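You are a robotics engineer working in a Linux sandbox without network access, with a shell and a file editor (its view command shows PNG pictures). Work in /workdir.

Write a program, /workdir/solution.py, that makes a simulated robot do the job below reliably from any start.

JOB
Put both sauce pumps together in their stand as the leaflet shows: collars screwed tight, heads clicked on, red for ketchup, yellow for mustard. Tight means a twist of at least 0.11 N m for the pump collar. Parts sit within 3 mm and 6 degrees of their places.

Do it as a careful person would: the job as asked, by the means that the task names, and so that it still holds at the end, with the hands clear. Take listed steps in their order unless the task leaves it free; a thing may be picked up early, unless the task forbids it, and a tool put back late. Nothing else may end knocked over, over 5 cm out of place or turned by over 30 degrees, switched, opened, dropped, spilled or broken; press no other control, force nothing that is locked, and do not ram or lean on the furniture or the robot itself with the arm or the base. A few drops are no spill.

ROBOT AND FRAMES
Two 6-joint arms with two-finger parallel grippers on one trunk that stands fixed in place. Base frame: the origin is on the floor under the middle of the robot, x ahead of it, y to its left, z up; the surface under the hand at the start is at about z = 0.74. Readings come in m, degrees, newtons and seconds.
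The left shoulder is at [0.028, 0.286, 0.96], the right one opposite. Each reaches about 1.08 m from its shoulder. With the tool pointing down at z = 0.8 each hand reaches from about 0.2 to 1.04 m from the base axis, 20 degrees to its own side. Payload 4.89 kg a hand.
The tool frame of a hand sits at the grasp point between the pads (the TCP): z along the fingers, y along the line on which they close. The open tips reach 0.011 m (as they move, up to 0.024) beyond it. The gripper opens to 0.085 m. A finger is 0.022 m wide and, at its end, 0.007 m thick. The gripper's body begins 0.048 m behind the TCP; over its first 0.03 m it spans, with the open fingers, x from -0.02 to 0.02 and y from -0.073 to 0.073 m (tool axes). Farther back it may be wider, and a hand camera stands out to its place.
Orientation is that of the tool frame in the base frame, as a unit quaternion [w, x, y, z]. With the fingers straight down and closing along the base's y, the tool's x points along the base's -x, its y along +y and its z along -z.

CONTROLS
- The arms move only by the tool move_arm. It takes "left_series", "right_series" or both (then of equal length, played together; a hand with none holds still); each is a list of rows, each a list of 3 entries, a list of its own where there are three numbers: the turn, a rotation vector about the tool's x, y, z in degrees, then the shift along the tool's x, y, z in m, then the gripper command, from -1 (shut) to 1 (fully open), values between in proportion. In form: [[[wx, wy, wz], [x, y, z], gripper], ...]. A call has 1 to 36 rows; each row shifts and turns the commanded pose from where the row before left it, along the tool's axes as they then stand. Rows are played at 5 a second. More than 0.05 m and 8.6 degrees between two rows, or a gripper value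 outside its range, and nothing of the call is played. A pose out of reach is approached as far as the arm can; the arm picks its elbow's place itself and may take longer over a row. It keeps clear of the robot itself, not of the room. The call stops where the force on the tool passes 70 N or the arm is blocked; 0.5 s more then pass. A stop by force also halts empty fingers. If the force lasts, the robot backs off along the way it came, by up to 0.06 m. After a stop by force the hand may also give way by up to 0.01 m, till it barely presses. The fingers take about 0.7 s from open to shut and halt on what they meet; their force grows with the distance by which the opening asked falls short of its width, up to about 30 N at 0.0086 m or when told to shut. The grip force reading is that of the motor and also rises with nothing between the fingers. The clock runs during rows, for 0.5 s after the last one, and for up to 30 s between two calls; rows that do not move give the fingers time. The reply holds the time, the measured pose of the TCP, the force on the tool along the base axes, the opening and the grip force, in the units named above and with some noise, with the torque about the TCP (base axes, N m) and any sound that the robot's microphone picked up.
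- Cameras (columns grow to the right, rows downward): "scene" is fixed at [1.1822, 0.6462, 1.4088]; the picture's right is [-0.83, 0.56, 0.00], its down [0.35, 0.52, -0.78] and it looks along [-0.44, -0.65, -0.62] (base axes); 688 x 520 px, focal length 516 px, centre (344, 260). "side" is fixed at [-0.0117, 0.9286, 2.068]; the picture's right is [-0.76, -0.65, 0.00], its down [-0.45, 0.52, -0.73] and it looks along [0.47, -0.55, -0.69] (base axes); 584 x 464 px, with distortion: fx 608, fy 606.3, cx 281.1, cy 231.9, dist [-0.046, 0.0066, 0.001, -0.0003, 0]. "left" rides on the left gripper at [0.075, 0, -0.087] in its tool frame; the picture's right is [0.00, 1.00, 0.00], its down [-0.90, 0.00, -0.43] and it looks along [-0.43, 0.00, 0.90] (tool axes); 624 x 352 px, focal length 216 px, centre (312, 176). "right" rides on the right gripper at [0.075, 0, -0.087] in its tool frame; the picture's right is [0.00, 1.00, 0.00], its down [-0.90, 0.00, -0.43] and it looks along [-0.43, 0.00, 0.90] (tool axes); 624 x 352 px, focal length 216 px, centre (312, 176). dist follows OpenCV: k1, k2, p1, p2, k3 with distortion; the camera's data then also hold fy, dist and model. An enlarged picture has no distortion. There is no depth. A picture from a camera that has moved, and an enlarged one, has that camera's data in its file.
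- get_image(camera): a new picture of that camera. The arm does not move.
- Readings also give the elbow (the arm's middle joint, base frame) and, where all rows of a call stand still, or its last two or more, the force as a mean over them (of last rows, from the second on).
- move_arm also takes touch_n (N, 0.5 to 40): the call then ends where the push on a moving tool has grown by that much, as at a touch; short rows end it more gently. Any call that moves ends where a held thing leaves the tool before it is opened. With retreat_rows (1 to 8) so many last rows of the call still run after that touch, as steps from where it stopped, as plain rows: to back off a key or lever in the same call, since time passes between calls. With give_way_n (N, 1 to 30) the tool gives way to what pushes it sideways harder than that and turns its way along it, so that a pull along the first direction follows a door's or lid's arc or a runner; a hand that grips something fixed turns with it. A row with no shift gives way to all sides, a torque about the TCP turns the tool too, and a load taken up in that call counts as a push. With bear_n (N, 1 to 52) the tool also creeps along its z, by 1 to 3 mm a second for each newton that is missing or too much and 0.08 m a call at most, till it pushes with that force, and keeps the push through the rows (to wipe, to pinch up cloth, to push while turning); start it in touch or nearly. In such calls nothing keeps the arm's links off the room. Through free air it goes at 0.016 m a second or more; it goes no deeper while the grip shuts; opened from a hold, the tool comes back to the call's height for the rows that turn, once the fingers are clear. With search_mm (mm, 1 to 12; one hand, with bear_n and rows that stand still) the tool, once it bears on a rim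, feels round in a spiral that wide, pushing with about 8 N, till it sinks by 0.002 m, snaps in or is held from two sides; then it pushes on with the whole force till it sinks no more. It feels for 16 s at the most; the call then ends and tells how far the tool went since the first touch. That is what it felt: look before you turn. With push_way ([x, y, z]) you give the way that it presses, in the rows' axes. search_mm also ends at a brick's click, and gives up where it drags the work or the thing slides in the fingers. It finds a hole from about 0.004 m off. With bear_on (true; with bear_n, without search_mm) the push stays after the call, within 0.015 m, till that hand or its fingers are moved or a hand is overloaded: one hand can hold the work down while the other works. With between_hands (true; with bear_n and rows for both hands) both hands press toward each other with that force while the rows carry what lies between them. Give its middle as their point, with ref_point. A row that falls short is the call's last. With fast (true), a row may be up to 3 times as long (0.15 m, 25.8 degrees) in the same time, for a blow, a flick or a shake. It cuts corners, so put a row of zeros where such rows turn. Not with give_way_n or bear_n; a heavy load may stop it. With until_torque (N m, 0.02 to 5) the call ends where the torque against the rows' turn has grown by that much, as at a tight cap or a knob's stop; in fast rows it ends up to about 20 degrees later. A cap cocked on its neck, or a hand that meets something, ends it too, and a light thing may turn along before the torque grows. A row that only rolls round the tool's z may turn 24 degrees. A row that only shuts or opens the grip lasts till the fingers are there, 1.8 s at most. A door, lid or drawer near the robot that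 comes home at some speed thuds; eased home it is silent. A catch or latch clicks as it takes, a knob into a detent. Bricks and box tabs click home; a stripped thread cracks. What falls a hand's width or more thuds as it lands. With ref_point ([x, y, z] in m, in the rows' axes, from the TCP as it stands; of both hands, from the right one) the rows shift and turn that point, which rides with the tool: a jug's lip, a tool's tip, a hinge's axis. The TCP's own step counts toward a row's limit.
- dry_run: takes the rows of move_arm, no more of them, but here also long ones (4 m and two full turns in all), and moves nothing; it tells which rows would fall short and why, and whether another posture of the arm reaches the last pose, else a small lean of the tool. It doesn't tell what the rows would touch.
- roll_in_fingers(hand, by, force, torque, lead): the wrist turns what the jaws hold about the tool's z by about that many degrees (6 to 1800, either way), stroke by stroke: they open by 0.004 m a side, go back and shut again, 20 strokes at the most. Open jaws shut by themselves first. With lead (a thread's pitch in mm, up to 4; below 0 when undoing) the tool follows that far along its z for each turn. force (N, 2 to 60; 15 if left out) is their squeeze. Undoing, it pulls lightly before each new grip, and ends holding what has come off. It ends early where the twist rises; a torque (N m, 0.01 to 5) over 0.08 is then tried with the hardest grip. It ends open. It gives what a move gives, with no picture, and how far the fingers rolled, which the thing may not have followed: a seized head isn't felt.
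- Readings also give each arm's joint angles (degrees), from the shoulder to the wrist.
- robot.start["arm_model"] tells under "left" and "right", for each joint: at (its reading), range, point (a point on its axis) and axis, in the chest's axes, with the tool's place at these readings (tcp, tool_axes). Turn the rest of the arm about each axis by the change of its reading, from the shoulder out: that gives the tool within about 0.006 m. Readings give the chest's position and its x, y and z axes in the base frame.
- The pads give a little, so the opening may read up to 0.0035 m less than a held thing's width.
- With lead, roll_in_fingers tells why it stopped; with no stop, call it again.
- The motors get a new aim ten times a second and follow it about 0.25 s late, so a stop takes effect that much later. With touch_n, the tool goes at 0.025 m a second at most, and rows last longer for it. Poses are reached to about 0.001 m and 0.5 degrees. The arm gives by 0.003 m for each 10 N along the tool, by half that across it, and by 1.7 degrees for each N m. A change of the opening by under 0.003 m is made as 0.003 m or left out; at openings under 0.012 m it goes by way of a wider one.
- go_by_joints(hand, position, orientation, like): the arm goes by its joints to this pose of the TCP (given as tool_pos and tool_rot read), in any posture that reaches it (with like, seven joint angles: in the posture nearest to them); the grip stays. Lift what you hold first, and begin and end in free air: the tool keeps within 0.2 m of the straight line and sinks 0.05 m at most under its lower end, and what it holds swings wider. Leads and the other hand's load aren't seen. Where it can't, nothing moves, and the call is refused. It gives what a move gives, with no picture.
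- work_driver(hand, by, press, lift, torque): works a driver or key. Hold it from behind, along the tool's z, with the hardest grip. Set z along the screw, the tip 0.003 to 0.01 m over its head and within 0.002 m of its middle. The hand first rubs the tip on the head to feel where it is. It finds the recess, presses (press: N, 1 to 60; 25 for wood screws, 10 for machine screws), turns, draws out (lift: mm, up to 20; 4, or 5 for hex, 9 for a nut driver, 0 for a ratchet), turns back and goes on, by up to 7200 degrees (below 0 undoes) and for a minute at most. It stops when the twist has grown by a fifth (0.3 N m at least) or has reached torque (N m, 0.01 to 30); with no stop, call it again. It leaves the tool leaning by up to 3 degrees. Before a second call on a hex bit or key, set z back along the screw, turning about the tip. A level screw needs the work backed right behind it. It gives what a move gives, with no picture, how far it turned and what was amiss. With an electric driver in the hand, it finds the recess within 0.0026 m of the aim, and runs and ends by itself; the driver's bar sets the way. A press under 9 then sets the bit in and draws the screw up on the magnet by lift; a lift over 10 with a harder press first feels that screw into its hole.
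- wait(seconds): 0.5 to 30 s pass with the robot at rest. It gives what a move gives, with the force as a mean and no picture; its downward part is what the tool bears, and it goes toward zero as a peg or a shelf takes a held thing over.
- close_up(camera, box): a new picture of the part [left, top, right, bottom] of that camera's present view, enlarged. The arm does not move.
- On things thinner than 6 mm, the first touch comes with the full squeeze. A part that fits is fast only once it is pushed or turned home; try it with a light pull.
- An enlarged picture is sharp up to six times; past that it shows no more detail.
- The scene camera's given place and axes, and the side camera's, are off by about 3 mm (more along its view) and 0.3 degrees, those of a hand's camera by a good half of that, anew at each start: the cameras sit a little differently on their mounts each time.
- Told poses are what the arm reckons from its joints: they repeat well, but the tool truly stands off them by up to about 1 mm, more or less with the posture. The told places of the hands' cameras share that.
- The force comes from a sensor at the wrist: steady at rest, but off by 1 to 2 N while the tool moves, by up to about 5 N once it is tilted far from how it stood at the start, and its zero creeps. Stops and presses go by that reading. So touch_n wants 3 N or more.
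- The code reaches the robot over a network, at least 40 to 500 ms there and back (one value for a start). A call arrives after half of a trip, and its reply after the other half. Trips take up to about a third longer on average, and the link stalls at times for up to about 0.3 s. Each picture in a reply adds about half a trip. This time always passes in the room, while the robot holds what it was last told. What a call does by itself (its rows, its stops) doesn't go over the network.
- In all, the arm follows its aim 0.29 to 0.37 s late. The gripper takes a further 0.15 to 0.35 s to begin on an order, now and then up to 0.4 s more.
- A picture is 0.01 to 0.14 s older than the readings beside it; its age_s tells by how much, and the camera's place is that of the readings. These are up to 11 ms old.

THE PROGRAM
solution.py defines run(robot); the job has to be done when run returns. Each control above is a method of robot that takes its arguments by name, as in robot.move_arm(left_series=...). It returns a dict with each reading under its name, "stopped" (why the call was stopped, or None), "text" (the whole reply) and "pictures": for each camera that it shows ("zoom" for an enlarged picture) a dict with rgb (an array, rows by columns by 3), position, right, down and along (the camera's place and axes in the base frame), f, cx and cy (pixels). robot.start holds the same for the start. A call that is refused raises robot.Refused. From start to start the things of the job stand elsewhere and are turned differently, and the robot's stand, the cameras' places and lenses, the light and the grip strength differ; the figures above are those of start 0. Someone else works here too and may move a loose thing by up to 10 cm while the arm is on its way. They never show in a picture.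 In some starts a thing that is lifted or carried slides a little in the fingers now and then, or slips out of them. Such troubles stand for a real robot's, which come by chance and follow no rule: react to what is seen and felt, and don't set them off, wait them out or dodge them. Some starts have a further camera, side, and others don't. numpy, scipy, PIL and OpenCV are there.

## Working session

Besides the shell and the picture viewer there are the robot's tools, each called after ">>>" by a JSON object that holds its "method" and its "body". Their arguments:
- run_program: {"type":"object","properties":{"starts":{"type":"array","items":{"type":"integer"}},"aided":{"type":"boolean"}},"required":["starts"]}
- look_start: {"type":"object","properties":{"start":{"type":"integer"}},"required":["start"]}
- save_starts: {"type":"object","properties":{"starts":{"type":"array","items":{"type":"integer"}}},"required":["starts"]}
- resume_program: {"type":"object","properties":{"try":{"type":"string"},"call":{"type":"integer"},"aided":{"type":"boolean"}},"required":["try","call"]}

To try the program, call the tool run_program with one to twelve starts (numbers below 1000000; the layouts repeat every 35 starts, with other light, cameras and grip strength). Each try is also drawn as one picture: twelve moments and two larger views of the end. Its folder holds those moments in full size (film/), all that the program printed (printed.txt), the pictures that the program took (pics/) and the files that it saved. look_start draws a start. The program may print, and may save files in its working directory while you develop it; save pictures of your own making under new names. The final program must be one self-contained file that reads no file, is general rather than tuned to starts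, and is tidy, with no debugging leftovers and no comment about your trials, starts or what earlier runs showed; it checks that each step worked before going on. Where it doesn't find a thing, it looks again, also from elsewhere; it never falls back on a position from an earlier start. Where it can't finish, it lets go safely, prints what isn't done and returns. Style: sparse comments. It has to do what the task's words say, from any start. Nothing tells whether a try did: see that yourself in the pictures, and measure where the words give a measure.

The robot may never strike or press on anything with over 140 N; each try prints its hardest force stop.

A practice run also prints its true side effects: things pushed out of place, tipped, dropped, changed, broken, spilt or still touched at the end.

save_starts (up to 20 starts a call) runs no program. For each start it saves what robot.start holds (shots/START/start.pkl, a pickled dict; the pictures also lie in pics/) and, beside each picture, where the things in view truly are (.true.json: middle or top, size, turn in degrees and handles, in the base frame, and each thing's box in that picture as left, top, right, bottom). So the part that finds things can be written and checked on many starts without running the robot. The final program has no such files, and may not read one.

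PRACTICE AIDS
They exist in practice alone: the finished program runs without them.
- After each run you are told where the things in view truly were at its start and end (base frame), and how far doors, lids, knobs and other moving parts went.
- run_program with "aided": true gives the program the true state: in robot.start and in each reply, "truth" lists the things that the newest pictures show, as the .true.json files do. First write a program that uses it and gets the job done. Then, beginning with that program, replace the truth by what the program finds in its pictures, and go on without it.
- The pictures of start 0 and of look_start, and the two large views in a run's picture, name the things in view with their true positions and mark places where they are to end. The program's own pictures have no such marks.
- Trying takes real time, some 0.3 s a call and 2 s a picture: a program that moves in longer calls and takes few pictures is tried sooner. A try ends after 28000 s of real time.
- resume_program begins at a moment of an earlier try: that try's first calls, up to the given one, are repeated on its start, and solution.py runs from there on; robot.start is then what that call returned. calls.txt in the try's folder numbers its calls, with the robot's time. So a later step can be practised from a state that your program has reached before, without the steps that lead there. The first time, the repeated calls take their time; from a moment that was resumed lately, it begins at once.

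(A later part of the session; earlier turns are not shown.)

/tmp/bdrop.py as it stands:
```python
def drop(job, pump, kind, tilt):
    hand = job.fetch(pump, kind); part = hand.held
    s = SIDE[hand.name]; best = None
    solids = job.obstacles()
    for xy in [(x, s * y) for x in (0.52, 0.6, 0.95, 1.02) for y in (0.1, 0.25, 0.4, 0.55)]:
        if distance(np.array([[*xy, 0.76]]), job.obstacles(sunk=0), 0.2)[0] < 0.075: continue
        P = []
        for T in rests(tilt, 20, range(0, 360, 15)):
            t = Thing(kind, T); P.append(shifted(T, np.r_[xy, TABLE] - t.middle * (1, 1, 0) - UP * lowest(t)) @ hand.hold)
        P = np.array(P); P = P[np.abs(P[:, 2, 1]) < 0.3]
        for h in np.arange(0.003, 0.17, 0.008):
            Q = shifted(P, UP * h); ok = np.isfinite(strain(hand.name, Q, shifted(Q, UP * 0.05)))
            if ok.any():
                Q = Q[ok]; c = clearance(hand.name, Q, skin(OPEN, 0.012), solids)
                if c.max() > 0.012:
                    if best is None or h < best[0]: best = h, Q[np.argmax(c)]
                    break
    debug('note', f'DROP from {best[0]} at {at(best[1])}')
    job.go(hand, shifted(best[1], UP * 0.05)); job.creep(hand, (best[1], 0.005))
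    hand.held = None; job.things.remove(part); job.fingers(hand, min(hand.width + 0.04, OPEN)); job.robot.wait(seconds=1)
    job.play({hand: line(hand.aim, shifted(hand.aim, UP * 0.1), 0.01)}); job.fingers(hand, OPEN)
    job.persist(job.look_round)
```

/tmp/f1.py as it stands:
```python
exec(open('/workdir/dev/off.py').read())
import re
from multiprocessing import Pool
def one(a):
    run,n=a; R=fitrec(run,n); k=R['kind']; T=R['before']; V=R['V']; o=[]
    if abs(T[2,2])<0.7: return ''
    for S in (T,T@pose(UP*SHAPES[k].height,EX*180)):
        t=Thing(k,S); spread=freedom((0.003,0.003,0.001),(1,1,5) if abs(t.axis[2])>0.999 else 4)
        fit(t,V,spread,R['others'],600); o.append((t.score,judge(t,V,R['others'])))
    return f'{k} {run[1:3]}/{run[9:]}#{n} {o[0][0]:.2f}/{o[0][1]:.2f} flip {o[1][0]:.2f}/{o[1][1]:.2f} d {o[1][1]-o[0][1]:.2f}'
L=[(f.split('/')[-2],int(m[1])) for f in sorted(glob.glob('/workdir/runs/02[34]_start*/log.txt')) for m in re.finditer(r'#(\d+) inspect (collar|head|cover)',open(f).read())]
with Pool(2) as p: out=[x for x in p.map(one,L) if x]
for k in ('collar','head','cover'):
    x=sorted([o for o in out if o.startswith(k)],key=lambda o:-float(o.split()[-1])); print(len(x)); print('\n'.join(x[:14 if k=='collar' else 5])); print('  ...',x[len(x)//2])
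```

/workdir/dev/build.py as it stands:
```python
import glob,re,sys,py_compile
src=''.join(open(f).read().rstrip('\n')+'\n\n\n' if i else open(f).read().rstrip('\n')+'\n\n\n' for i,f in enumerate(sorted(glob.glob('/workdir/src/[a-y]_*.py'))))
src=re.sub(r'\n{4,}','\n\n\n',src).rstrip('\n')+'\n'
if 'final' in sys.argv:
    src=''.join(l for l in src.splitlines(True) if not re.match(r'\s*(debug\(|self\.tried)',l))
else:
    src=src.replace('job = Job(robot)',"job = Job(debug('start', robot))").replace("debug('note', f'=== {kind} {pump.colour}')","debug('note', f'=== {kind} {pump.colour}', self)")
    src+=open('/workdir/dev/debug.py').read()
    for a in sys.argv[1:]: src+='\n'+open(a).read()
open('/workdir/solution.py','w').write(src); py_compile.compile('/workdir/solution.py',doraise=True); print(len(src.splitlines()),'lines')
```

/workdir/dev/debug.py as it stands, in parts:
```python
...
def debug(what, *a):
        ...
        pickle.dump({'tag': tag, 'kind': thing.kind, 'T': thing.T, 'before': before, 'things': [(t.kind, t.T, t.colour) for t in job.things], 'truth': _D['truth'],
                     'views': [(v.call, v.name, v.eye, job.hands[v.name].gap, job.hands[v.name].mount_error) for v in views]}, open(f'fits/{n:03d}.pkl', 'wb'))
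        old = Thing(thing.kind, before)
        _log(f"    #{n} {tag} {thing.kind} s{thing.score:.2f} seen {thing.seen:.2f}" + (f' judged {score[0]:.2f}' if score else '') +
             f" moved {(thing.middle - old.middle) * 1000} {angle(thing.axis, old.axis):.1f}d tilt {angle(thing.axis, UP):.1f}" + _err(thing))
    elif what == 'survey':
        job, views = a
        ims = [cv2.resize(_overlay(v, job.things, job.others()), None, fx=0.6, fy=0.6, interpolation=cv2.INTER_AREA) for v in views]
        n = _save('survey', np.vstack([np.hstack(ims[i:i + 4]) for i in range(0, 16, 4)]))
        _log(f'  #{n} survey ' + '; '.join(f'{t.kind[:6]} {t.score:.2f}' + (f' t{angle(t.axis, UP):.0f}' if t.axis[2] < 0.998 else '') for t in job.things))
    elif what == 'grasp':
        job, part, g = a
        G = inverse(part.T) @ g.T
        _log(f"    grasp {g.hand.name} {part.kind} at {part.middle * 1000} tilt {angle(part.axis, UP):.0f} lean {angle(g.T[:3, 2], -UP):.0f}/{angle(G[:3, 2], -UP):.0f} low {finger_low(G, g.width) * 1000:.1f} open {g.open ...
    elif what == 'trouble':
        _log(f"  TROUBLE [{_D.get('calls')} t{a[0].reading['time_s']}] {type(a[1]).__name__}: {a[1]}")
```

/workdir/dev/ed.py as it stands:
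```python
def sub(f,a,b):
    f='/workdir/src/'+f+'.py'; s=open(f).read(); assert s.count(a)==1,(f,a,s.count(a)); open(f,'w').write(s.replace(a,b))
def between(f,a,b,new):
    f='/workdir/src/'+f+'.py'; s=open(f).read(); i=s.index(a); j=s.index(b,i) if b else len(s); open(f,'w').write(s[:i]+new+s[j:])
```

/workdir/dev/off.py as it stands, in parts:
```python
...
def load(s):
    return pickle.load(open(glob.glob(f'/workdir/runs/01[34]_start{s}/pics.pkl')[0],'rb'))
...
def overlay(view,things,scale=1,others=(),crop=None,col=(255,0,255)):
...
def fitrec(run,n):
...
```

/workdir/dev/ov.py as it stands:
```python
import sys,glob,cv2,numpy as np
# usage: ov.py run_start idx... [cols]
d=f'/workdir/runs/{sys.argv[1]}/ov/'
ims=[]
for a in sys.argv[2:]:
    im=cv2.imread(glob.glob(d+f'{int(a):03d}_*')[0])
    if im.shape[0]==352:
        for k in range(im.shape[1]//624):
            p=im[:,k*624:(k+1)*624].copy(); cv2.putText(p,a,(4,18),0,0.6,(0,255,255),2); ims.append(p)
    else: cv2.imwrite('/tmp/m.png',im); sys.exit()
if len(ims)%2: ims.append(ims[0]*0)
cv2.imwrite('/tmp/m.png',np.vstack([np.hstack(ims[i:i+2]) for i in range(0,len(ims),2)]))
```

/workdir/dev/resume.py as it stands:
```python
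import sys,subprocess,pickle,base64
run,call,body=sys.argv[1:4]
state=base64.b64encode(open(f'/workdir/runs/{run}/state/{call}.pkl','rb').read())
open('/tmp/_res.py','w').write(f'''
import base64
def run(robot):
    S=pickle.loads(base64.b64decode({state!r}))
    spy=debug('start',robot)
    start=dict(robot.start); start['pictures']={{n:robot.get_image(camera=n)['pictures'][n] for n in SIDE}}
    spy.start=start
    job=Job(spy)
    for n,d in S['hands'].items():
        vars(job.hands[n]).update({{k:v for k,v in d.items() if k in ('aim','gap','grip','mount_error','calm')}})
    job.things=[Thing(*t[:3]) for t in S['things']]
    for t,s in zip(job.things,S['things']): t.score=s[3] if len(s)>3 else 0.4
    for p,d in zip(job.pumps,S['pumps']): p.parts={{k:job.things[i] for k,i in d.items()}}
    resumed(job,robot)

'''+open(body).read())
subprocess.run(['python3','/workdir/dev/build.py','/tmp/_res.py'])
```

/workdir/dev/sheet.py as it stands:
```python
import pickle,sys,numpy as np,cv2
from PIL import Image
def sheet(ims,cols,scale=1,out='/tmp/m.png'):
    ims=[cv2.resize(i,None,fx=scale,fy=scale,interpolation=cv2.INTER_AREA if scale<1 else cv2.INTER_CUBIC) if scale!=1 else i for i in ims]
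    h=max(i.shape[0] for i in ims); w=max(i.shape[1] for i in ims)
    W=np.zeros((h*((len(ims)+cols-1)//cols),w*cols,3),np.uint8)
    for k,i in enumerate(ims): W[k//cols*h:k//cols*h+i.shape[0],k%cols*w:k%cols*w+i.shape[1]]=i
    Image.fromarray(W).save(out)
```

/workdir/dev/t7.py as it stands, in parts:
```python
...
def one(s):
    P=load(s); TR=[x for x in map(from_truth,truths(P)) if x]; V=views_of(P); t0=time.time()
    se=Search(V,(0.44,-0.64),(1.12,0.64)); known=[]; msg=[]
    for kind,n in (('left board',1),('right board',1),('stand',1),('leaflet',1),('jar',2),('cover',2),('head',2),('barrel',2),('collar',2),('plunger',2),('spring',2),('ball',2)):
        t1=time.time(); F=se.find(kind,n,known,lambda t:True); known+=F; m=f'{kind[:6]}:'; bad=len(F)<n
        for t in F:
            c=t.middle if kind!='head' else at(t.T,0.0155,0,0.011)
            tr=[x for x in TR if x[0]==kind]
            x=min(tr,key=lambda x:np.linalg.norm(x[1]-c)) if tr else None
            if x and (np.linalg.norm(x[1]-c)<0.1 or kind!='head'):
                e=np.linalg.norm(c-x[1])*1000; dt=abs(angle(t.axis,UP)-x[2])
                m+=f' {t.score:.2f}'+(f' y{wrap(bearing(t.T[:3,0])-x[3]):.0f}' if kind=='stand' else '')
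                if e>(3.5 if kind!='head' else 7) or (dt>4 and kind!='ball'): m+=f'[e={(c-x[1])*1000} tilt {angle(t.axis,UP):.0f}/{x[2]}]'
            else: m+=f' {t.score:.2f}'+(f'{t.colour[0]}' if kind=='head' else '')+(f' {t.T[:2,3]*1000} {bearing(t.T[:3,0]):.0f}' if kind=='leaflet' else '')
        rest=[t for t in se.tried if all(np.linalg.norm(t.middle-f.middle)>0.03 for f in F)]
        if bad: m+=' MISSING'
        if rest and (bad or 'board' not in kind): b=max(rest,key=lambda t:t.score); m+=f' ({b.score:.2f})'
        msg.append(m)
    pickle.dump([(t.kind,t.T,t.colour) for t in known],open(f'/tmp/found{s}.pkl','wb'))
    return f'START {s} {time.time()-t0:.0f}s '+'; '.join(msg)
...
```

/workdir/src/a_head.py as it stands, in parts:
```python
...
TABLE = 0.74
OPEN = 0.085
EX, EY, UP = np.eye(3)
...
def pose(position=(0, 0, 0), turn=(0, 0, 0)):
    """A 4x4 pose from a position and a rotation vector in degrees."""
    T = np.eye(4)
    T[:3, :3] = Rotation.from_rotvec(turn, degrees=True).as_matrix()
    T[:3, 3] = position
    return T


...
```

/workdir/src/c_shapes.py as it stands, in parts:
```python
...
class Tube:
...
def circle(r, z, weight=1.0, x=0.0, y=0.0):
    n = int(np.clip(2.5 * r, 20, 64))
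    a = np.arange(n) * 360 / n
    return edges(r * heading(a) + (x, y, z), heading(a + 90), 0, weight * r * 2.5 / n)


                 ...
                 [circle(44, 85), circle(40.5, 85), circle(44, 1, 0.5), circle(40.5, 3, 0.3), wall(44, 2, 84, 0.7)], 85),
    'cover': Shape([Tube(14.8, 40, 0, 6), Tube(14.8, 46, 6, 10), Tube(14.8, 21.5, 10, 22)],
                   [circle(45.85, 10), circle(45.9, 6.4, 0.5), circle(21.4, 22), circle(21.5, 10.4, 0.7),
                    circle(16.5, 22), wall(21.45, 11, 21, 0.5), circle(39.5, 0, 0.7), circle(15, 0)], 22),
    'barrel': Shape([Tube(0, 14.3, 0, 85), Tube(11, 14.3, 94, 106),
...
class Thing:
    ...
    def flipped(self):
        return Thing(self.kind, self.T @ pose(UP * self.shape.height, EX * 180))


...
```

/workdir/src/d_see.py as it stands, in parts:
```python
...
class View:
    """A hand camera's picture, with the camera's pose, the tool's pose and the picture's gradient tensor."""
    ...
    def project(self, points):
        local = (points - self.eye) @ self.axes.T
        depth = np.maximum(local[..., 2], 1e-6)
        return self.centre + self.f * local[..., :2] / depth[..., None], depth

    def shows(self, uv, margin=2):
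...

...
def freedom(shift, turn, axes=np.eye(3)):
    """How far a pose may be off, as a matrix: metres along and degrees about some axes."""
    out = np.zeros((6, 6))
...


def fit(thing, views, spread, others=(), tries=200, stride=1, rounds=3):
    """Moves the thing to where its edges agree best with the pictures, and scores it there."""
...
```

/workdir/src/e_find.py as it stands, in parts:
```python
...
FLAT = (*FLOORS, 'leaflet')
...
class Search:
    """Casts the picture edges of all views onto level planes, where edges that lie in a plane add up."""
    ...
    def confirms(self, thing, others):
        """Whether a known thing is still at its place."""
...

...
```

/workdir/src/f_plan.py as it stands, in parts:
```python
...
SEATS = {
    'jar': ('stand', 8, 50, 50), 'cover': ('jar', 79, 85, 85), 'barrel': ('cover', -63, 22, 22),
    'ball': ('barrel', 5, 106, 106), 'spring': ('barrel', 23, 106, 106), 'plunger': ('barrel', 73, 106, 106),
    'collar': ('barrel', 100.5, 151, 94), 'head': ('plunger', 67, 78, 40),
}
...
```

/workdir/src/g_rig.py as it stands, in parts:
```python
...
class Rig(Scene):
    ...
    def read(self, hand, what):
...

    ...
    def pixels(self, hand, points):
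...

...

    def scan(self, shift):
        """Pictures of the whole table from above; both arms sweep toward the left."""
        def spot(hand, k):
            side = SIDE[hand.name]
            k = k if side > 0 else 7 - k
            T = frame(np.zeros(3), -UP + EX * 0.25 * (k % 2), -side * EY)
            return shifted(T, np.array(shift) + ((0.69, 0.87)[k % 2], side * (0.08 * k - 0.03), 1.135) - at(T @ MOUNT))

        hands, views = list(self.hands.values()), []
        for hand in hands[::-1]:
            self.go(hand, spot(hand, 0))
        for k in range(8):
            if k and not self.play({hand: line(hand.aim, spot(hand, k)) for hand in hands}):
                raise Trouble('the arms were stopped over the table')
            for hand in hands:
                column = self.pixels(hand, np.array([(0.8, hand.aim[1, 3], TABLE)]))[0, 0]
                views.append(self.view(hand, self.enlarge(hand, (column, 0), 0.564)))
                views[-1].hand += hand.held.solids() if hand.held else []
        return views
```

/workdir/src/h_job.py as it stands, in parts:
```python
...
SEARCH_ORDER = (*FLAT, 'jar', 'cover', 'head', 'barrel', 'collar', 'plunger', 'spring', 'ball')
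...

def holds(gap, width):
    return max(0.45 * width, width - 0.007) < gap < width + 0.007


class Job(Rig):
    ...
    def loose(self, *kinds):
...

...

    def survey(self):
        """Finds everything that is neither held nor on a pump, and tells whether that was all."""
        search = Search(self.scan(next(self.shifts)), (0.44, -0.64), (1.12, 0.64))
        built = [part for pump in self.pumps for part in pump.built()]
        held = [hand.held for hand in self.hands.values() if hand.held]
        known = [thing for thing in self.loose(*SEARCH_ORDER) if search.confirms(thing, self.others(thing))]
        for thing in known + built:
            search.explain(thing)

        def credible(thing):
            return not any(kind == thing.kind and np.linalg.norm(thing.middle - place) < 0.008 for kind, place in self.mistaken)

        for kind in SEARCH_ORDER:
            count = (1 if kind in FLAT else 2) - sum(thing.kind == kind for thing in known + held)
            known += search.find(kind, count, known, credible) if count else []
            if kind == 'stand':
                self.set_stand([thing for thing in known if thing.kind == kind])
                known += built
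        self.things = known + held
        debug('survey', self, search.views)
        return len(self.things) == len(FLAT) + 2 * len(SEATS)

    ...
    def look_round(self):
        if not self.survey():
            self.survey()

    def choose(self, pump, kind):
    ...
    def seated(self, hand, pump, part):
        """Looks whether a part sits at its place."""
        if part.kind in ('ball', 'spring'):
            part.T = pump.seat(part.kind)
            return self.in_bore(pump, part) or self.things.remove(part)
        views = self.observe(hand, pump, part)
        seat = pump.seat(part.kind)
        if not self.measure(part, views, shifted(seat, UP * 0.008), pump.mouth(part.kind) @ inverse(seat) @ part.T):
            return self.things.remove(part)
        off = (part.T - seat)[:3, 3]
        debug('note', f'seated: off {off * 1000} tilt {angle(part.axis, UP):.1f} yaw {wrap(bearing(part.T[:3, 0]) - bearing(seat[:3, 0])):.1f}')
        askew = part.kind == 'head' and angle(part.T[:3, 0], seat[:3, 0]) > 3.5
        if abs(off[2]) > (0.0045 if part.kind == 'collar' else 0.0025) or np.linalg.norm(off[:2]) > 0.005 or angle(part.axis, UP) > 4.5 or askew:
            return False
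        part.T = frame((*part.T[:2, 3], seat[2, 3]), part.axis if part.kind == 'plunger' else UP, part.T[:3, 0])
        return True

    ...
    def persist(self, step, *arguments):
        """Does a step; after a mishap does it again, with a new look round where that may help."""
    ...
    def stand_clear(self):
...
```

View /tmp/m.png

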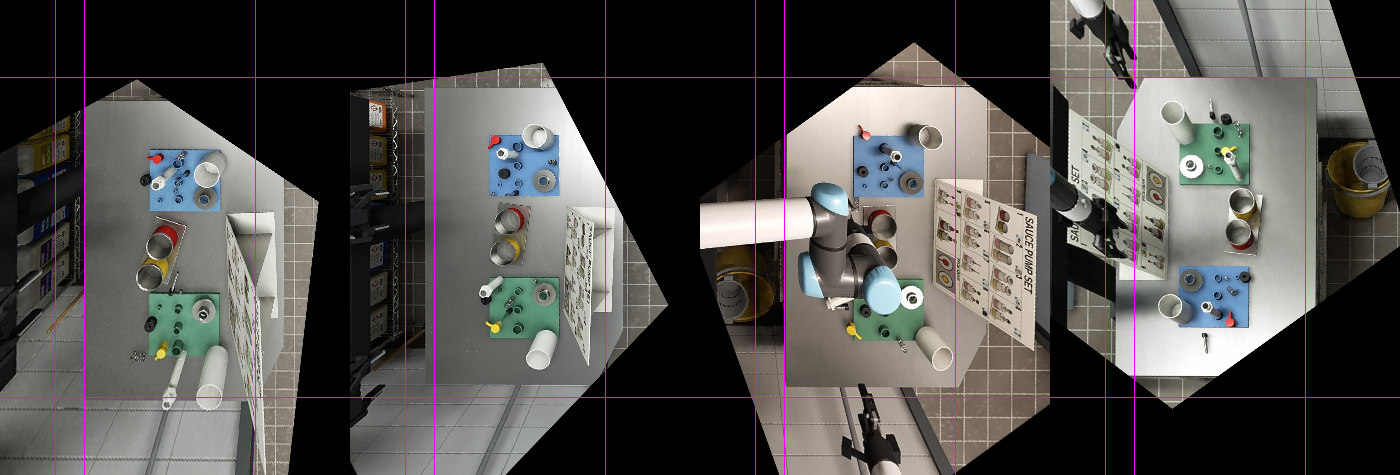

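```bash
cd /workdir; sed -i 's/(0.44, -0.64), (1.12, 0.64))/(0.37, -0.65), (1.17, 0.65))/' src/h_job.py; sed -i 's/(0.44,-0.64),(1.12,0.64)/(0.37,-0.65),(1.17,0.65)/' dev/t7.py; python3 dev/resume.py 024_start2 60 /tmp/b2.py
```

```text
2108 lines
```

>>> {"method": "resume_program", "body": {"try": "024_start2", "call": 60, "aided": true}}

```text
start 2: the program ran to its end; ended at 246 s after 88 calls; force stops 0; side effects: none; picture: runs/031_start2/film.png
truly, at the start (base frame, m): sauce pump stand middle [0.741, 0.009, 0.765], turned -98.0 degrees; sauce jar middle [0.874, 0.393, 0.79], turned -67.0 degrees; steel jar cover middle [0.88, 0.225, 0.759], turned -90.0 degrees; pump barrel middle [0.762, 0.328, 0.801], turned -105.0 degrees; valve ball middle [0.676, 0.173, 0.756], turned -146.0 degrees; pump spring middle [0.919, 0.298, 0.773], turned 158.0 degrees; pump plunger middle [0.767, 0.177, 0.787], turned -16.0 degrees; sauce jar middle [0.885, -0.416, 0.79], turned 161.0 degrees; steel jar cover middle [0.88, -0.225, 0.759], turned -90.0 degrees; pump barrel middle [0.699, -0.17, 0.801], turned 152.0 degrees; valve ball middle [0.846, -0.174, 0.756], turned 123.0 degrees; pump spring middle [0.751, -0.245, 0.773], turned 104.0 degrees; pump plunger middle [0.74, -0.292, 0.787], turned -54.0 degrees; pump collar middle [0.722, 0.254, 0.756], turned 8.0 degrees; red pump head middle [0.681, 0.374, 0.759], turned -43.0 degrees; pump collar middle [0.648, -0.244, 0.754], turned -21.0 degrees
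truly, at the end (base frame, m): sauce pump stand middle [0.741, 0.009, 0.765], turned -98.0 degrees; sauce jar middle [0.749, 0.069, 0.79], turned -172.0 degrees; steel jar cover middle [0.448, -0.066, 0.751], turned 41.0 degrees; pump barrel middle [0.762, 0.328, 0.801], turned -105.0 degrees; valve ball middle [0.676, 0.173, 0.756], turned -146.0 degrees; pump spring middle [0.919, 0.298, 0.773], turned 158.0 degrees; pump plunger middle [0.767, 0.177, 0.787], turned -16.0 degrees; sauce jar middle [0.732, -0.05, 0.79], turned -28.0 degrees; steel jar cover middle [0.749, 0.069, 0.838], turned 15.0 degrees; pump barrel middle [0.699, -0.17, 0.801], turned 152.0 degrees; valve ball middle [0.846, -0.174, 0.756], turned 123.0 degrees; pump spring middle [0.751, -0.245, 0.773], turned 104.0 degrees; pump plunger middle [0.74, -0.292, 0.787], turned -54.0 degrees; pump collar middle [0.722, 0.254, 0.756], turned 8.0 degrees; red pump head middle [0.681, 0.374, 0.759], turned -43.0 degrees; pump collar middle [0.648, -0.244, 0.754], turned -21.0 degrees
```

```bash
cd /workdir; cut -c1-200 runs/031_start2/log.txt | grep -v -E "twin|landmark" | sed -e 's/survey left.*leafle/survey/'; cat runs/031_start2/printed.txt | tail -3
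```

```text
    grasp left cover at [ 880.   225.9  757.1] tilt 1 lean 1/0 low 11.5 open 59
    #1 inspect cover s0.67 seen 0.59 judged 0.53 moved [ 0.6  0.5 -0.2] 0.7d tilt 0.4 TRUE err [ 0.6  1.4 -2.1] tilt 0
  shut 40.8 for 43.0
  DROP from 0.123 at [ 0.5  0.1  0.9]
    [11 t137.8] left at [ 524.2  120.8  897. ] F [-4.  -4.5  3.1] gap 82.8 {}  ['heard: thud']
  #2 survey 0.48; cover 0.53; head 0.67; head 0.46; barrel 0.48; barrel 0.38; collar 0.44; collar 0.40 t21; plunge 0.42; plunge 0.38; spring 0.29; spring 0
  #3 survey 0.48; cover 0.53; head 0.67; head 0.46; barrel 0.48; barrel 0.38; collar 0.44; collar 0.40 t21; plunge 0.42; plunge 0.38; spring 0.29; spring 0
    #6 part cover s0.16 seen 1.21 moved [ 1.3  1.1 -1.6] 3.7d tilt 3.7 TRUE err [-130.1  297.1   77.4] tilt 0
    grasp right cover at [ 878.8 -225.3  757.8] tilt 0 lean 0/0 low 11.5 open 59
    #7 inspect cover s0.56 seen 0.59 judged 0.45 moved [ 0.4 -0.5 -0. ] 0.2d tilt 0.4 TRUE err [-0.8 -0.8 -1.2] tilt 0
  shut 42.7 for 43.0
    #10 part cover s0.56 seen 0.86 moved [ 0.2 -0.4  0.2] 0.9d tilt 0.9 TRUE err [-0.5 -0.5  0.5] tilt 0
  lowered: short -0.0 of depth 6.0, drop 0.0
    #13 part cover s0.50 seen 1.17 moved [ 0.7  0.1 -2.1] 0.3d tilt 0.3 TRUE err [ 0.7 -0.7 -2.1] tilt 0
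  seated: off [ 1.3 -0.5 -2.1] tilt 0.3 yaw 113.1
```

```bash
cd /workdir; export OMP_NUM_THREADS=1 OPENBLAS_NUM_THREADS=1; cat > /tmp/c1.py <<'EOF'
exec(open('/workdir/dev/off.py').read())
run='031_start2'; d=f'/workdir/runs/{run}/'
fs=sorted(glob.glob(d+'pics/*_zoom.json'),key=lambda f:int(os.path.basename(f).split('_')[0])); print(len(fs))
V=[]
for f in fs:
    p=json.load(open(f)); p['rgb']=np.array(Image.open(f[:-4]+'png').convert('RGB')); v=View(p,np.zeros(3),OPEN)
    if abs(v.eye[2]-1.135)<0.01: V.append(v)
V=V[-32:]; print(len(V)); c=np.array([0.448,-0.066,0.751]); ims=[]
t=Thing('cover',pose(c+UP*0.011,EX*180))
for k,v in enumerate(V):
    if v.shows(v.project(c)[0],0):
        u=fit(Thing('cover',t.T),[v],freedom(0.002,1)); print(k,round(u.score,2),round(u.seen,2),(u.middle-c)*1000)
        ims.append(np.vstack([overlay(v,[],crop=(c,0.06,300)),overlay(v,[u],crop=(c,0.06,300))]))
Image.fromarray(np.hstack(ims[:5])).save('/tmp/m.png'); pickle.dump(V,open('/tmp/V.pkl','wb'))
EOF
python3 /tmp/c1.py
```

```text
41
32Traceback (most recent call last):
  File "/tmp/c1.py", line 14, in <module>
    Image.fromarray(np.hstack(ims[:5])).save('/tmp/m.png'); pickle.dump(V,open('/tmp/V.pkl','wb'))
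                    ~~~~~~~~~^^^^^^^^^
    return _nx.concatenate(arrs, 1, dtype=dtype, casting=casting)
           ~~~~~~~~~~~~~~~^^^^^^^^^^^^^^^^^^^^^^^^^^^^^^^^^^^^^^^
ValueError: need at least one array to concatenate
```

View /tmp/m.png

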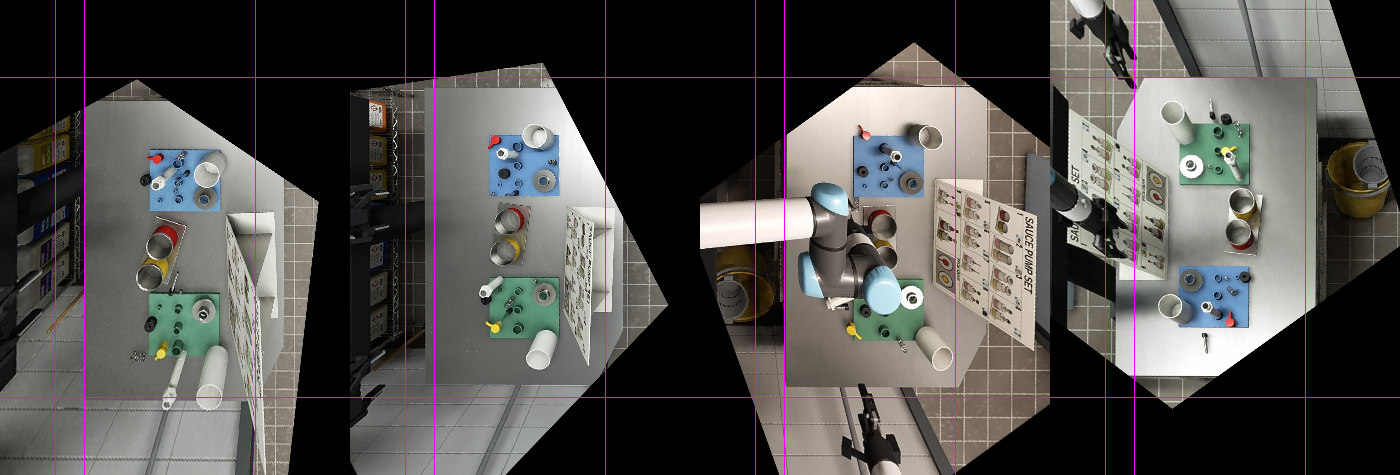

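```bash
cd /workdir; export OMP_NUM_THREADS=1 OPENBLAS_NUM_THREADS=1; cat > /tmp/e8.py <<'EOF'
exec(open('/workdir/dev/ed.py').read())
sub('g_rig','''    def scan(self, shift):
        """Pictures of the whole table from above; both arms sweep toward the left."""''','''    def scan(self, shift, outward):
        """Pictures of the table from above, reaching so much farther toward its edges; both arms sweep toward the left."""''')
sub('g_rig',"column = self.pixels(hand, np.array([(0.8, hand.aim[1, 3], TABLE)]))[0, 0]","middle = 0.8 + outward * (1 if hand.aim[0, 2] > 0.1 else -1)\n                column = self.pixels(hand, np.array([(middle, hand.aim[1, 3], TABLE)]))[0, 0]")
sub('h_job','''    def survey(self):
''','''    def survey(self, views):
''')
sub('h_job',"Search(self.scan(next(self.shifts)), (","Search(views, (")
sub('h_job','''        if not self.survey():
            self.survey()
''','''        views = self.scan(next(self.shifts), 0)
        if not self.survey(views):
            self.survey(views + self.scan(next(self.shifts), 0.13))
''')
sub('h_job',"if abs(off[2]) > (0.0045 if part.kind == 'collar' else 0.0025) or np.linalg.norm(off[:2]) > 0.005 or","if off[2] > (0.0045 if part.kind == 'collar' else 0.0025) or np.linalg.norm(off) > 0.006 or")
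EOF
python3 /tmp/e8.py; sed -i 's/for i in range(0, 16, 4)/for i in range(0, len(ims), 4)/' dev/debug.py; python3 dev/resume.py 024_start2 60 /tmp/b2.py
```

```text
2110 lines
```

>>> {"method": "resume_program", "body": {"try": "024_start2", "call": 60, "aided": true}}

```text
start 2: the program ran to its end; ended at 332 s after 123 calls; force stops 0; side effects: none; picture: runs/032_start2/film.png
truly, at the start (base frame, m): sauce pump stand middle [0.741, 0.009, 0.765], turned -98.0 degrees; sauce jar middle [0.874, 0.393, 0.79], turned -67.0 degrees; steel jar cover middle [0.88, 0.225, 0.759], turned -90.0 degrees; pump barrel middle [0.762, 0.328, 0.801], turned -105.0 degrees; valve ball middle [0.676, 0.173, 0.756], turned -146.0 degrees; pump spring middle [0.919, 0.298, 0.773], turned 158.0 degrees; pump plunger middle [0.767, 0.177, 0.787], turned -16.0 degrees; sauce jar middle [0.885, -0.416, 0.79], turned 161.0 degrees; steel jar cover middle [0.88, -0.225, 0.759], turned -90.0 degrees; pump barrel middle [0.699, -0.17, 0.801], turned 152.0 degrees; valve ball middle [0.846, -0.174, 0.756], turned 123.0 degrees; pump spring middle [0.751, -0.245, 0.773], turned 104.0 degrees; pump plunger middle [0.74, -0.292, 0.787], turned -54.0 degrees; pump collar middle [0.722, 0.254, 0.756], turned 8.0 degrees; red pump head middle [0.681, 0.374, 0.759], turned -43.0 degrees; pump collar middle [0.648, -0.244, 0.754], turned -21.0 degrees
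truly, at the end (base frame, m): sauce pump stand middle [0.741, 0.009, 0.765], turned -98.0 degrees; sauce jar middle [0.749, 0.069, 0.79], turned -172.0 degrees; steel jar cover middle [0.749, 0.069, 0.838], turned -180.0 degrees; pump barrel middle [0.762, 0.328, 0.801], turned -105.0 degrees; valve ball middle [0.676, 0.173, 0.756], turned -146.0 degrees; pump spring middle [0.919, 0.298, 0.773], turned 158.0 degrees; pump plunger middle [0.767, 0.177, 0.787], turned -16.0 degrees; sauce jar middle [0.732, -0.051, 0.79], turned -28.0 degrees; steel jar cover middle [0.732, -0.051, 0.838], turned -58.0 degrees; pump barrel middle [0.699, -0.17, 0.801], turned 152.0 degrees; valve ball middle [0.846, -0.174, 0.756], turned 123.0 degrees; pump spring middle [0.751, -0.245, 0.773], turned 104.0 degrees; pump plunger middle [0.74, -0.292, 0.787], turned -54.0 degrees; pump collar middle [0.722, 0.254, 0.756], turned 8.0 degrees; red pump head middle [0.681, 0.374, 0.759], turned -43.0 degrees; pump collar middle [0.648, -0.244, 0.754], turned -21.0 degrees
```

```bash
cd /workdir; cut -c1-200 runs/032_start2/log.txt | grep -v -E "twin|landmark" | sed -e 's/survey left.*leafle/survey/'; cat runs/032_start2/printed.txt | tail -3
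```

```text
    grasp left cover at [ 880.   225.9  757.1] tilt 1 lean 1/0 low 11.5 open 59
    #1 inspect cover s0.67 seen 0.59 judged 0.53 moved [ 0.5  0.4 -0.1] 0.7d tilt 0.4 TRUE err [ 0.6  1.3 -2.1] tilt 0
  shut 41.5 for 43.0
  DROP from 0.123 at [ 0.5  0.1  0.9]
    [11 t138.2] left at [ 524.   121.1  895.8] F [-3.7 -4.2  2.5] gap 82.8 {}  ['heard: thud']
  #2 survey 0.48; cover 0.53; head 0.67; head 0.46; barrel 0.48; barrel 0.38; collar 0.44; collar 0.40 t21; plunge 0.42; plunge 0.38; spring 0.29; spring 0
    grasp left cover at [ 558.3  165.2  751. ] tilt 180 lean 0/180 low 16.0 open 44
    #3 inspect cover s0.41 seen 0.46 judged 0.31 moved [-0.3 -0.4 -1.2] 0.4d tilt 179.4 TRUE err [-0.   0.8 -1.2] tilt 180
  shut 34.3 for 36.0
  hand over at [ 643.5  -88.9 1072.8]
    #4 part cover s0.49 seen 0.92 moved [-0.2 -1.2  0.8] 0.7d tilt 113.3 TRUE err [ 0.2  0.8  0.6] tilt 113
  shut 42.0 for 43.0
    #7 part cover s0.54 seen 0.83 moved [-0.5  0.4  0.4] 0.7d tilt 0.8 TRUE err [ 0.1 -0.8 -0.1] tilt 1
  lowered: short -0.0 of depth 6.0, drop 0.0
    #10 part cover s0.58 seen 1.08 moved [ 0.5  0.3 -1.3] 0.0d tilt 0.2 TRUE err [-0.2 -0.4 -1.4] tilt 0
  seated: off [ 0.3 -0.  -1.4] tilt 0.2 yaw -51.9
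    grasp right cover at [ 878.7 -225.3  758. ] tilt 0 lean 0/0 low 11.5 open 59
    #11 inspect cover s0.59 seen 0.59 judged 0.47 moved [ 1.  -0.7  0.1] 0.2d tilt 0.1 TRUE err [-0.3 -1.  -0.9] tilt 0
  shut 42.7 for 43.0
  DROP from 0.123 at [ 0.5 -0.1  0.9]
    [75 t264.2] right at [ 523.6 -120.3  896.5] F [ 2.  -0.3 -0.3] gap 82.8 {}  ['heard: thud']
  #12 survey 0.48; head 0.67; head 0.46; barrel 0.48; barrel 0.38; collar 0.44; collar 0.40 t21; plunge 0.42; plunge 0.38; spring 0.29; spring 0.26; ball 0
    grasp right cover at [ 561.4    0.1  754. ] tilt 3 lean 3/0 low 11.5 open 59
    #13 inspect cover s0.54 seen 0.64 judged 0.44 moved [-0.3 -0.7 -1.8] 1.7d tilt 1.7 TRUE err [-1.   0.4  1.2] tilt 0
  shut 41.3 for 43.0
    #16 part cover s0.47 seen 0.82 moved [ 0.4  0.  -0.1] 1.1d tilt 1.2 TRUE err [ 0.  -0.5 -0.7] tilt 2
  lowered: short -0.1 of depth 6.0, drop 0.0
    #19 part cover s0.51 seen 1.09 moved [ 0.4  0.1 -1.5] 1.0d tilt 0.7 TRUE err [ 0.  -0.8 -1.5] tilt 0
  seated: off [ 0.3 -0.6 -1.5] tilt 0.7 yaw -112.2
```

```bash
cd /workdir; python3 dev/ov.py 032_start2 3 13; cat /tmp/bdrop.py > /tmp/b2.py; cat >> /tmp/b2.py <<'EOF'
def resumed(job, robot):
    job.look_round()
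    with suppress(Trouble):
        for pump in job.pumps:
            drop(job, pump, 'jar', 80)
            job.persist(job.put_on, pump, 'jar')
    job.stand_clear()
EOF
sed -i 's/for x in (0.52, 0.6, 0.95, 1.02)/for x in (0.56, 0.6, 0.95, 1.02)/; s/P = P\[np.abs(P\[:, 2, 1\]) < 0.3\]/P = P[np.abs(P[:, 2, 1]) < 0.8]/' /tmp/b2.py; python3 dev/resume.py 024_start2 3 /tmp/b2.py
```

```text
2111 lines
```

View /tmp/m.png

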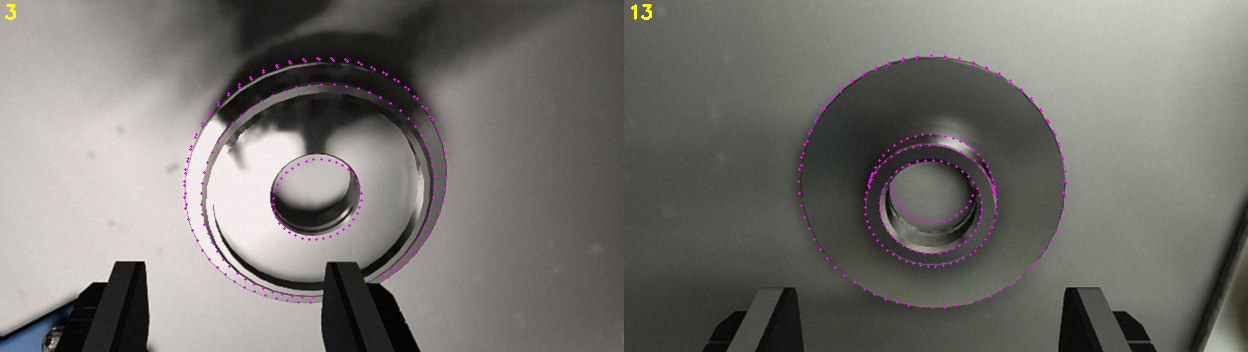

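>>> {"method": "resume_program", "body": {"try": "024_start2", "call": 3, "aided": true}}

```text
start 2: the program ran to its end; ended at 162 s after 86 calls; force stops 0; side effects: none; picture: runs/033_start2/film.png
truly, at the start (base frame, m): sauce pump stand middle [0.741, 0.009, 0.765], turned -98.0 degrees; sauce jar middle [0.874, 0.393, 0.79], turned -67.0 degrees; steel jar cover middle [0.88, 0.225, 0.759], turned -90.0 degrees; pump barrel middle [0.762, 0.328, 0.801], turned -105.0 degrees; valve ball middle [0.676, 0.173, 0.756], turned -146.0 degrees; pump spring middle [0.919, 0.298, 0.773], turned 158.0 degrees; pump plunger middle [0.767, 0.177, 0.787], turned -16.0 degrees; sauce jar middle [0.885, -0.416, 0.79], turned 161.0 degrees; steel jar cover middle [0.88, -0.225, 0.759], turned -90.0 degrees; pump barrel middle [0.699, -0.17, 0.801], turned 152.0 degrees; valve ball middle [0.846, -0.174, 0.756], turned 123.0 degrees; pump spring middle [0.751, -0.245, 0.773], turned 104.0 degrees; pump plunger middle [0.74, -0.292, 0.787], turned -54.0 degrees; pump collar middle [0.722, 0.254, 0.756], turned 8.0 degrees; red pump head middle [0.681, 0.374, 0.759], turned -43.0 degrees; pump collar middle [0.648, -0.244, 0.754], turned -21.0 degrees
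truly, at the end (base frame, m): sauce pump stand middle [0.741, 0.009, 0.765], turned -98.0 degrees; sauce jar middle [0.47, 0.046, 0.784], turned 132.0 degrees; steel jar cover middle [0.88, 0.225, 0.759], turned -90.0 degrees; pump barrel middle [0.762, 0.328, 0.801], turned -105.0 degrees; valve ball middle [0.676, 0.173, 0.756], turned -146.0 degrees; pump spring middle [0.919, 0.298, 0.773], turned 158.0 degrees; pump plunger middle [0.767, 0.177, 0.787], turned -16.0 degrees; sauce jar middle [0.749, 0.068, 0.79], turned -28.0 degrees; steel jar cover middle [0.88, -0.225, 0.759], turned -90.0 degrees; pump barrel middle [0.699, -0.17, 0.801], turned 152.0 degrees; valve ball middle [0.846, -0.174, 0.756], turned 123.0 degrees; pump spring middle [0.751, -0.245, 0.773], turned 104.0 degrees; pump plunger middle [0.74, -0.292, 0.787], turned -54.0 degrees; pump collar middle [0.722, 0.254, 0.756], turned 8.0 degrees; red pump head middle [0.681, 0.374, 0.759], turned -43.0 degrees; pump collar middle [0.648, -0.244, 0.754], turned -21.0 degrees
```

```bash
cd /workdir; cut -c1-200 runs/033_start2/log.txt | grep -v -E "twin|landmark" | sed -e 's/survey left.*leafle/survey/'; cat runs/033_start2/printed.txt | tail -3
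```

```text
  #1 survey 0.47; jar 0.64 t11; jar 0.52; cover 0.49; cover 0.47; head 0.66; head 0.45; barrel 0.47; barrel 0.39; collar 0.42; collar 0.38 t21; plunge 0.42
    grasp left jar at [ 874.2  393.5  789.2] tilt 1 lean 1/0 low 65.0 open 21
    #2 inspect jar s0.61 seen 0.67 judged 0.50 moved [-0.2  0.5  0.5] 0.8d tilt 0.3 TRUE err [ 0.1  1.  -0.3] tilt 0
  shut 4.3 for 4.6
  DROP from 0.003 at [ 0.6  0.1  0.8]
  #3 survey 0.47; jar 0.64 t11; cover 0.49; cover 0.47; head 0.66; head 0.45; barrel 0.47; barrel 0.39; collar 0.42; collar 0.38 t21; plunge 0.42; plunge 0
    grasp right jar at [ 884.2 -416.2  788.4] tilt 11 lean 11/0 low 60.0 open 21
    #4 inspect jar s0.63 seen 0.68 judged 0.51 moved [ 0.5  0.5  1.6] 0.4d tilt 10.7 TRUE err [-0.3  0.3 -0. ] tilt 11
  shut 4.3 for 4.6
    #7 part jar s0.64 seen 0.94 moved [-0.1 -0.8  0.8] 0.3d tilt 0.4 TRUE err [ 0.1 -0.9 -0. ] tilt 0
  lowered: short 0.1 of depth 42.0, drop 0.0
    #10 part jar s0.68 seen 1.03 moved [-0.   0.1 -0.2] 0.2d tilt 0.1 TRUE err [-0.7 -0.3  0.4] tilt 0
  seated: off [ 0.1 -0.1 -0.1] tilt 0.1 yaw -108.4
    grasp right jar at [ 694.5 -363.3  791.9] tilt 91 lean 41/50 low 75.0 open 21
    #11 inspect jar s0.14 seen 0.60 judged 0.11 moved [-0.1 -3.1 -0.1] 3.0d tilt 93.6 TRUE err [ -54.7 -434.5    1.8] tilt 0
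```

```bash
cd /workdir; export OMP_NUM_THREADS=1 OPENBLAS_NUM_THREADS=1; cat > /tmp/e9.py <<'EOF'
exec(open('/workdir/dev/ed.py').read())
sub('c_shapes',"[Tube(14.8, 40, 0, 6), ","[Tube(37, 40, 0, 6), ")
sub('c_shapes',"circle(39.5, 0, 0.7), circle(15, 0)]","circle(39.7, 0, 0.5), circle(37, 0, 0.3), circle(15, 6)]")
sub('h_job',"known = [thing for thing in self.loose(*SEARCH_ORDER) if search.confirms(","known = [thing for thing in self.loose(*SEARCH_ORDER) if sure(thing) and search.confirms(")
sub('h_job',"return len(self.things) == len(FLAT) + 2 * len(SEATS)","return len(self.things) == len(FLAT) + 2 * len(SEATS) and all(map(sure, self.loose(*SEATS)))")
sub('h_job','"""Finds everything that is neither held nor on a pump, and tells whether that was all."""','"""Finds everything that is neither held nor on a pump, and tells whether nothing is missing or doubtful."""')
sub('h_job','''def holds(gap, width):''','''def sure(thing):
    return thing.score > {'jar': 0.42, 'spring': 0.2, 'ball': 0.2}.get(thing.kind, 0.3)


def holds(gap, width):''')
EOF
python3 /tmp/e9.py; cat > /tmp/f4.py <<'EOF'
exec(open('/workdir/dev/off.py').read())
R=fitrec('032_start2',3); t=fit(Thing('cover',R['before']),R['V'],freedom((0.003,0.003,0.001),(1,1,5)),R['others'],600); print(t.score,t.middle*1000,fit(t.flipped(),R['V'],freedom((0.003,0.003,0.001),(1,1,5)),R['others'],600).score)
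EOF
python3 /tmp/f4.py; python3 /tmp/f1.py | tail -7; sed -i "s/job.persist(job.put_on, pump, 'jar')/job.loose('jar').__len__() and [setattr(job,'choose',lambda p,k: min(job.loose(k) or Job.choose(job,p,k), key=lambda t: t.axis[2])), job.persist(job.put_on, pump, 'jar')]/" /tmp/b2.py; python3 dev/resume.py 024_start2 3 /tmp/b2.py
```

```text
52
cover 23/27#23 0.54/0.43 flip 0.27/0.21 d -0.22
cover 24/27#23 0.54/0.43 flip 0.28/0.21 d -0.22
cover 24/34#19 0.58/0.47 flip 0.32/0.25 d -0.22
cover 23/13#26 0.55/0.45 flip 0.28/0.21 d -0.23
cover 23/25#23 0.58/0.47 flip 0.31/0.24 d -0.23
  ... cover 23/0#19 0.61/0.49 flip 0.28/0.21 d -0.28
2115 linesTraceback (most recent call last):
  File "/tmp/f4.py", line 2, in <module>
    R=fitrec('032_start2',3); t=fit(Thing('cover',R['before']),R['V'],freedom((0.003,0.003,0.001),(1,1,5)),R['others'],600); print(t.score,t.middle*1000,fit(t.flipped(),R['V'],freedom((0.003,0.003,0.001),(1,1,5)),R['others'],600).score)
  File "<string>", line 70, in fitrec
  File "<string>", line 80, in picture_of
ValueError: 41 is not in list
```

>>> {"method": "resume_program", "body": {"try": "024_start2", "call": 3, "aided": true}}

```text
start 2: the program ran to its end; ended at 727 s after 504 calls; force stops 0; side effects: none; picture: runs/034_start2/film.png
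truly, at the start (base frame, m): sauce pump stand middle [0.741, 0.009, 0.765], turned -98.0 degrees; sauce jar middle [0.874, 0.393, 0.79], turned -67.0 degrees; steel jar cover middle [0.88, 0.225, 0.759], turned -90.0 degrees; pump barrel middle [0.762, 0.328, 0.801], turned -105.0 degrees; valve ball middle [0.676, 0.173, 0.756], turned -146.0 degrees; pump spring middle [0.919, 0.298, 0.773], turned 158.0 degrees; pump plunger middle [0.767, 0.177, 0.787], turned -16.0 degrees; sauce jar middle [0.885, -0.416, 0.79], turned 161.0 degrees; steel jar cover middle [0.88, -0.225, 0.759], turned -90.0 degrees; pump barrel middle [0.699, -0.17, 0.801], turned 152.0 degrees; valve ball middle [0.846, -0.174, 0.756], turned 123.0 degrees; pump spring middle [0.751, -0.245, 0.773], turned 104.0 degrees; pump plunger middle [0.74, -0.292, 0.787], turned -54.0 degrees; pump collar middle [0.722, 0.254, 0.756], turned 8.0 degrees; red pump head middle [0.681, 0.374, 0.759], turned -43.0 degrees; pump collar middle [0.648, -0.244, 0.754], turned -21.0 degrees
truly, at the end (base frame, m): sauce pump stand middle [0.741, 0.009, 0.765], turned -98.0 degrees; sauce jar middle [0.463, -0.022, 0.783], turned 152.0 degrees; steel jar cover middle [0.88, 0.225, 0.759], turned -90.0 degrees; pump barrel middle [0.762, 0.328, 0.801], turned -105.0 degrees; valve ball middle [0.676, 0.173, 0.756], turned -146.0 degrees; pump spring middle [0.919, 0.298, 0.773], turned 158.0 degrees; pump plunger middle [0.767, 0.177, 0.787], turned -16.0 degrees; sauce jar middle [0.885, -0.416, 0.79], turned 161.0 degrees; steel jar cover middle [0.88, -0.225, 0.759], turned -90.0 degrees; pump barrel middle [0.699, -0.17, 0.801], turned 152.0 degrees; valve ball middle [0.846, -0.174, 0.756], turned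 123.0 degrees; pump spring middle [0.751, -0.245, 0.773], turned 104.0 degrees; pump plunger middle [0.74, -0.292, 0.787], turned -54.0 degrees; pump collar middle [0.722, 0.254, 0.756], turned 8.0 degrees; red pump head middle [0.681, 0.374, 0.759], turned -43.0 degrees; pump collar middle [0.648, -0.244, 0.754], turned -21.0 degrees
Mishap: the jar could not be taken.
Mishap: the jar could not be taken.
Mishap: the jar could not be taken.
Mishap: the jar is not where it was.
Mishap: the jar could not be taken.
Mishap: the jar could not be taken.
Mishap: the jar is not where it was.
Mishap: the jar could not be taken.
Mishap: the jar is not where it was.
```

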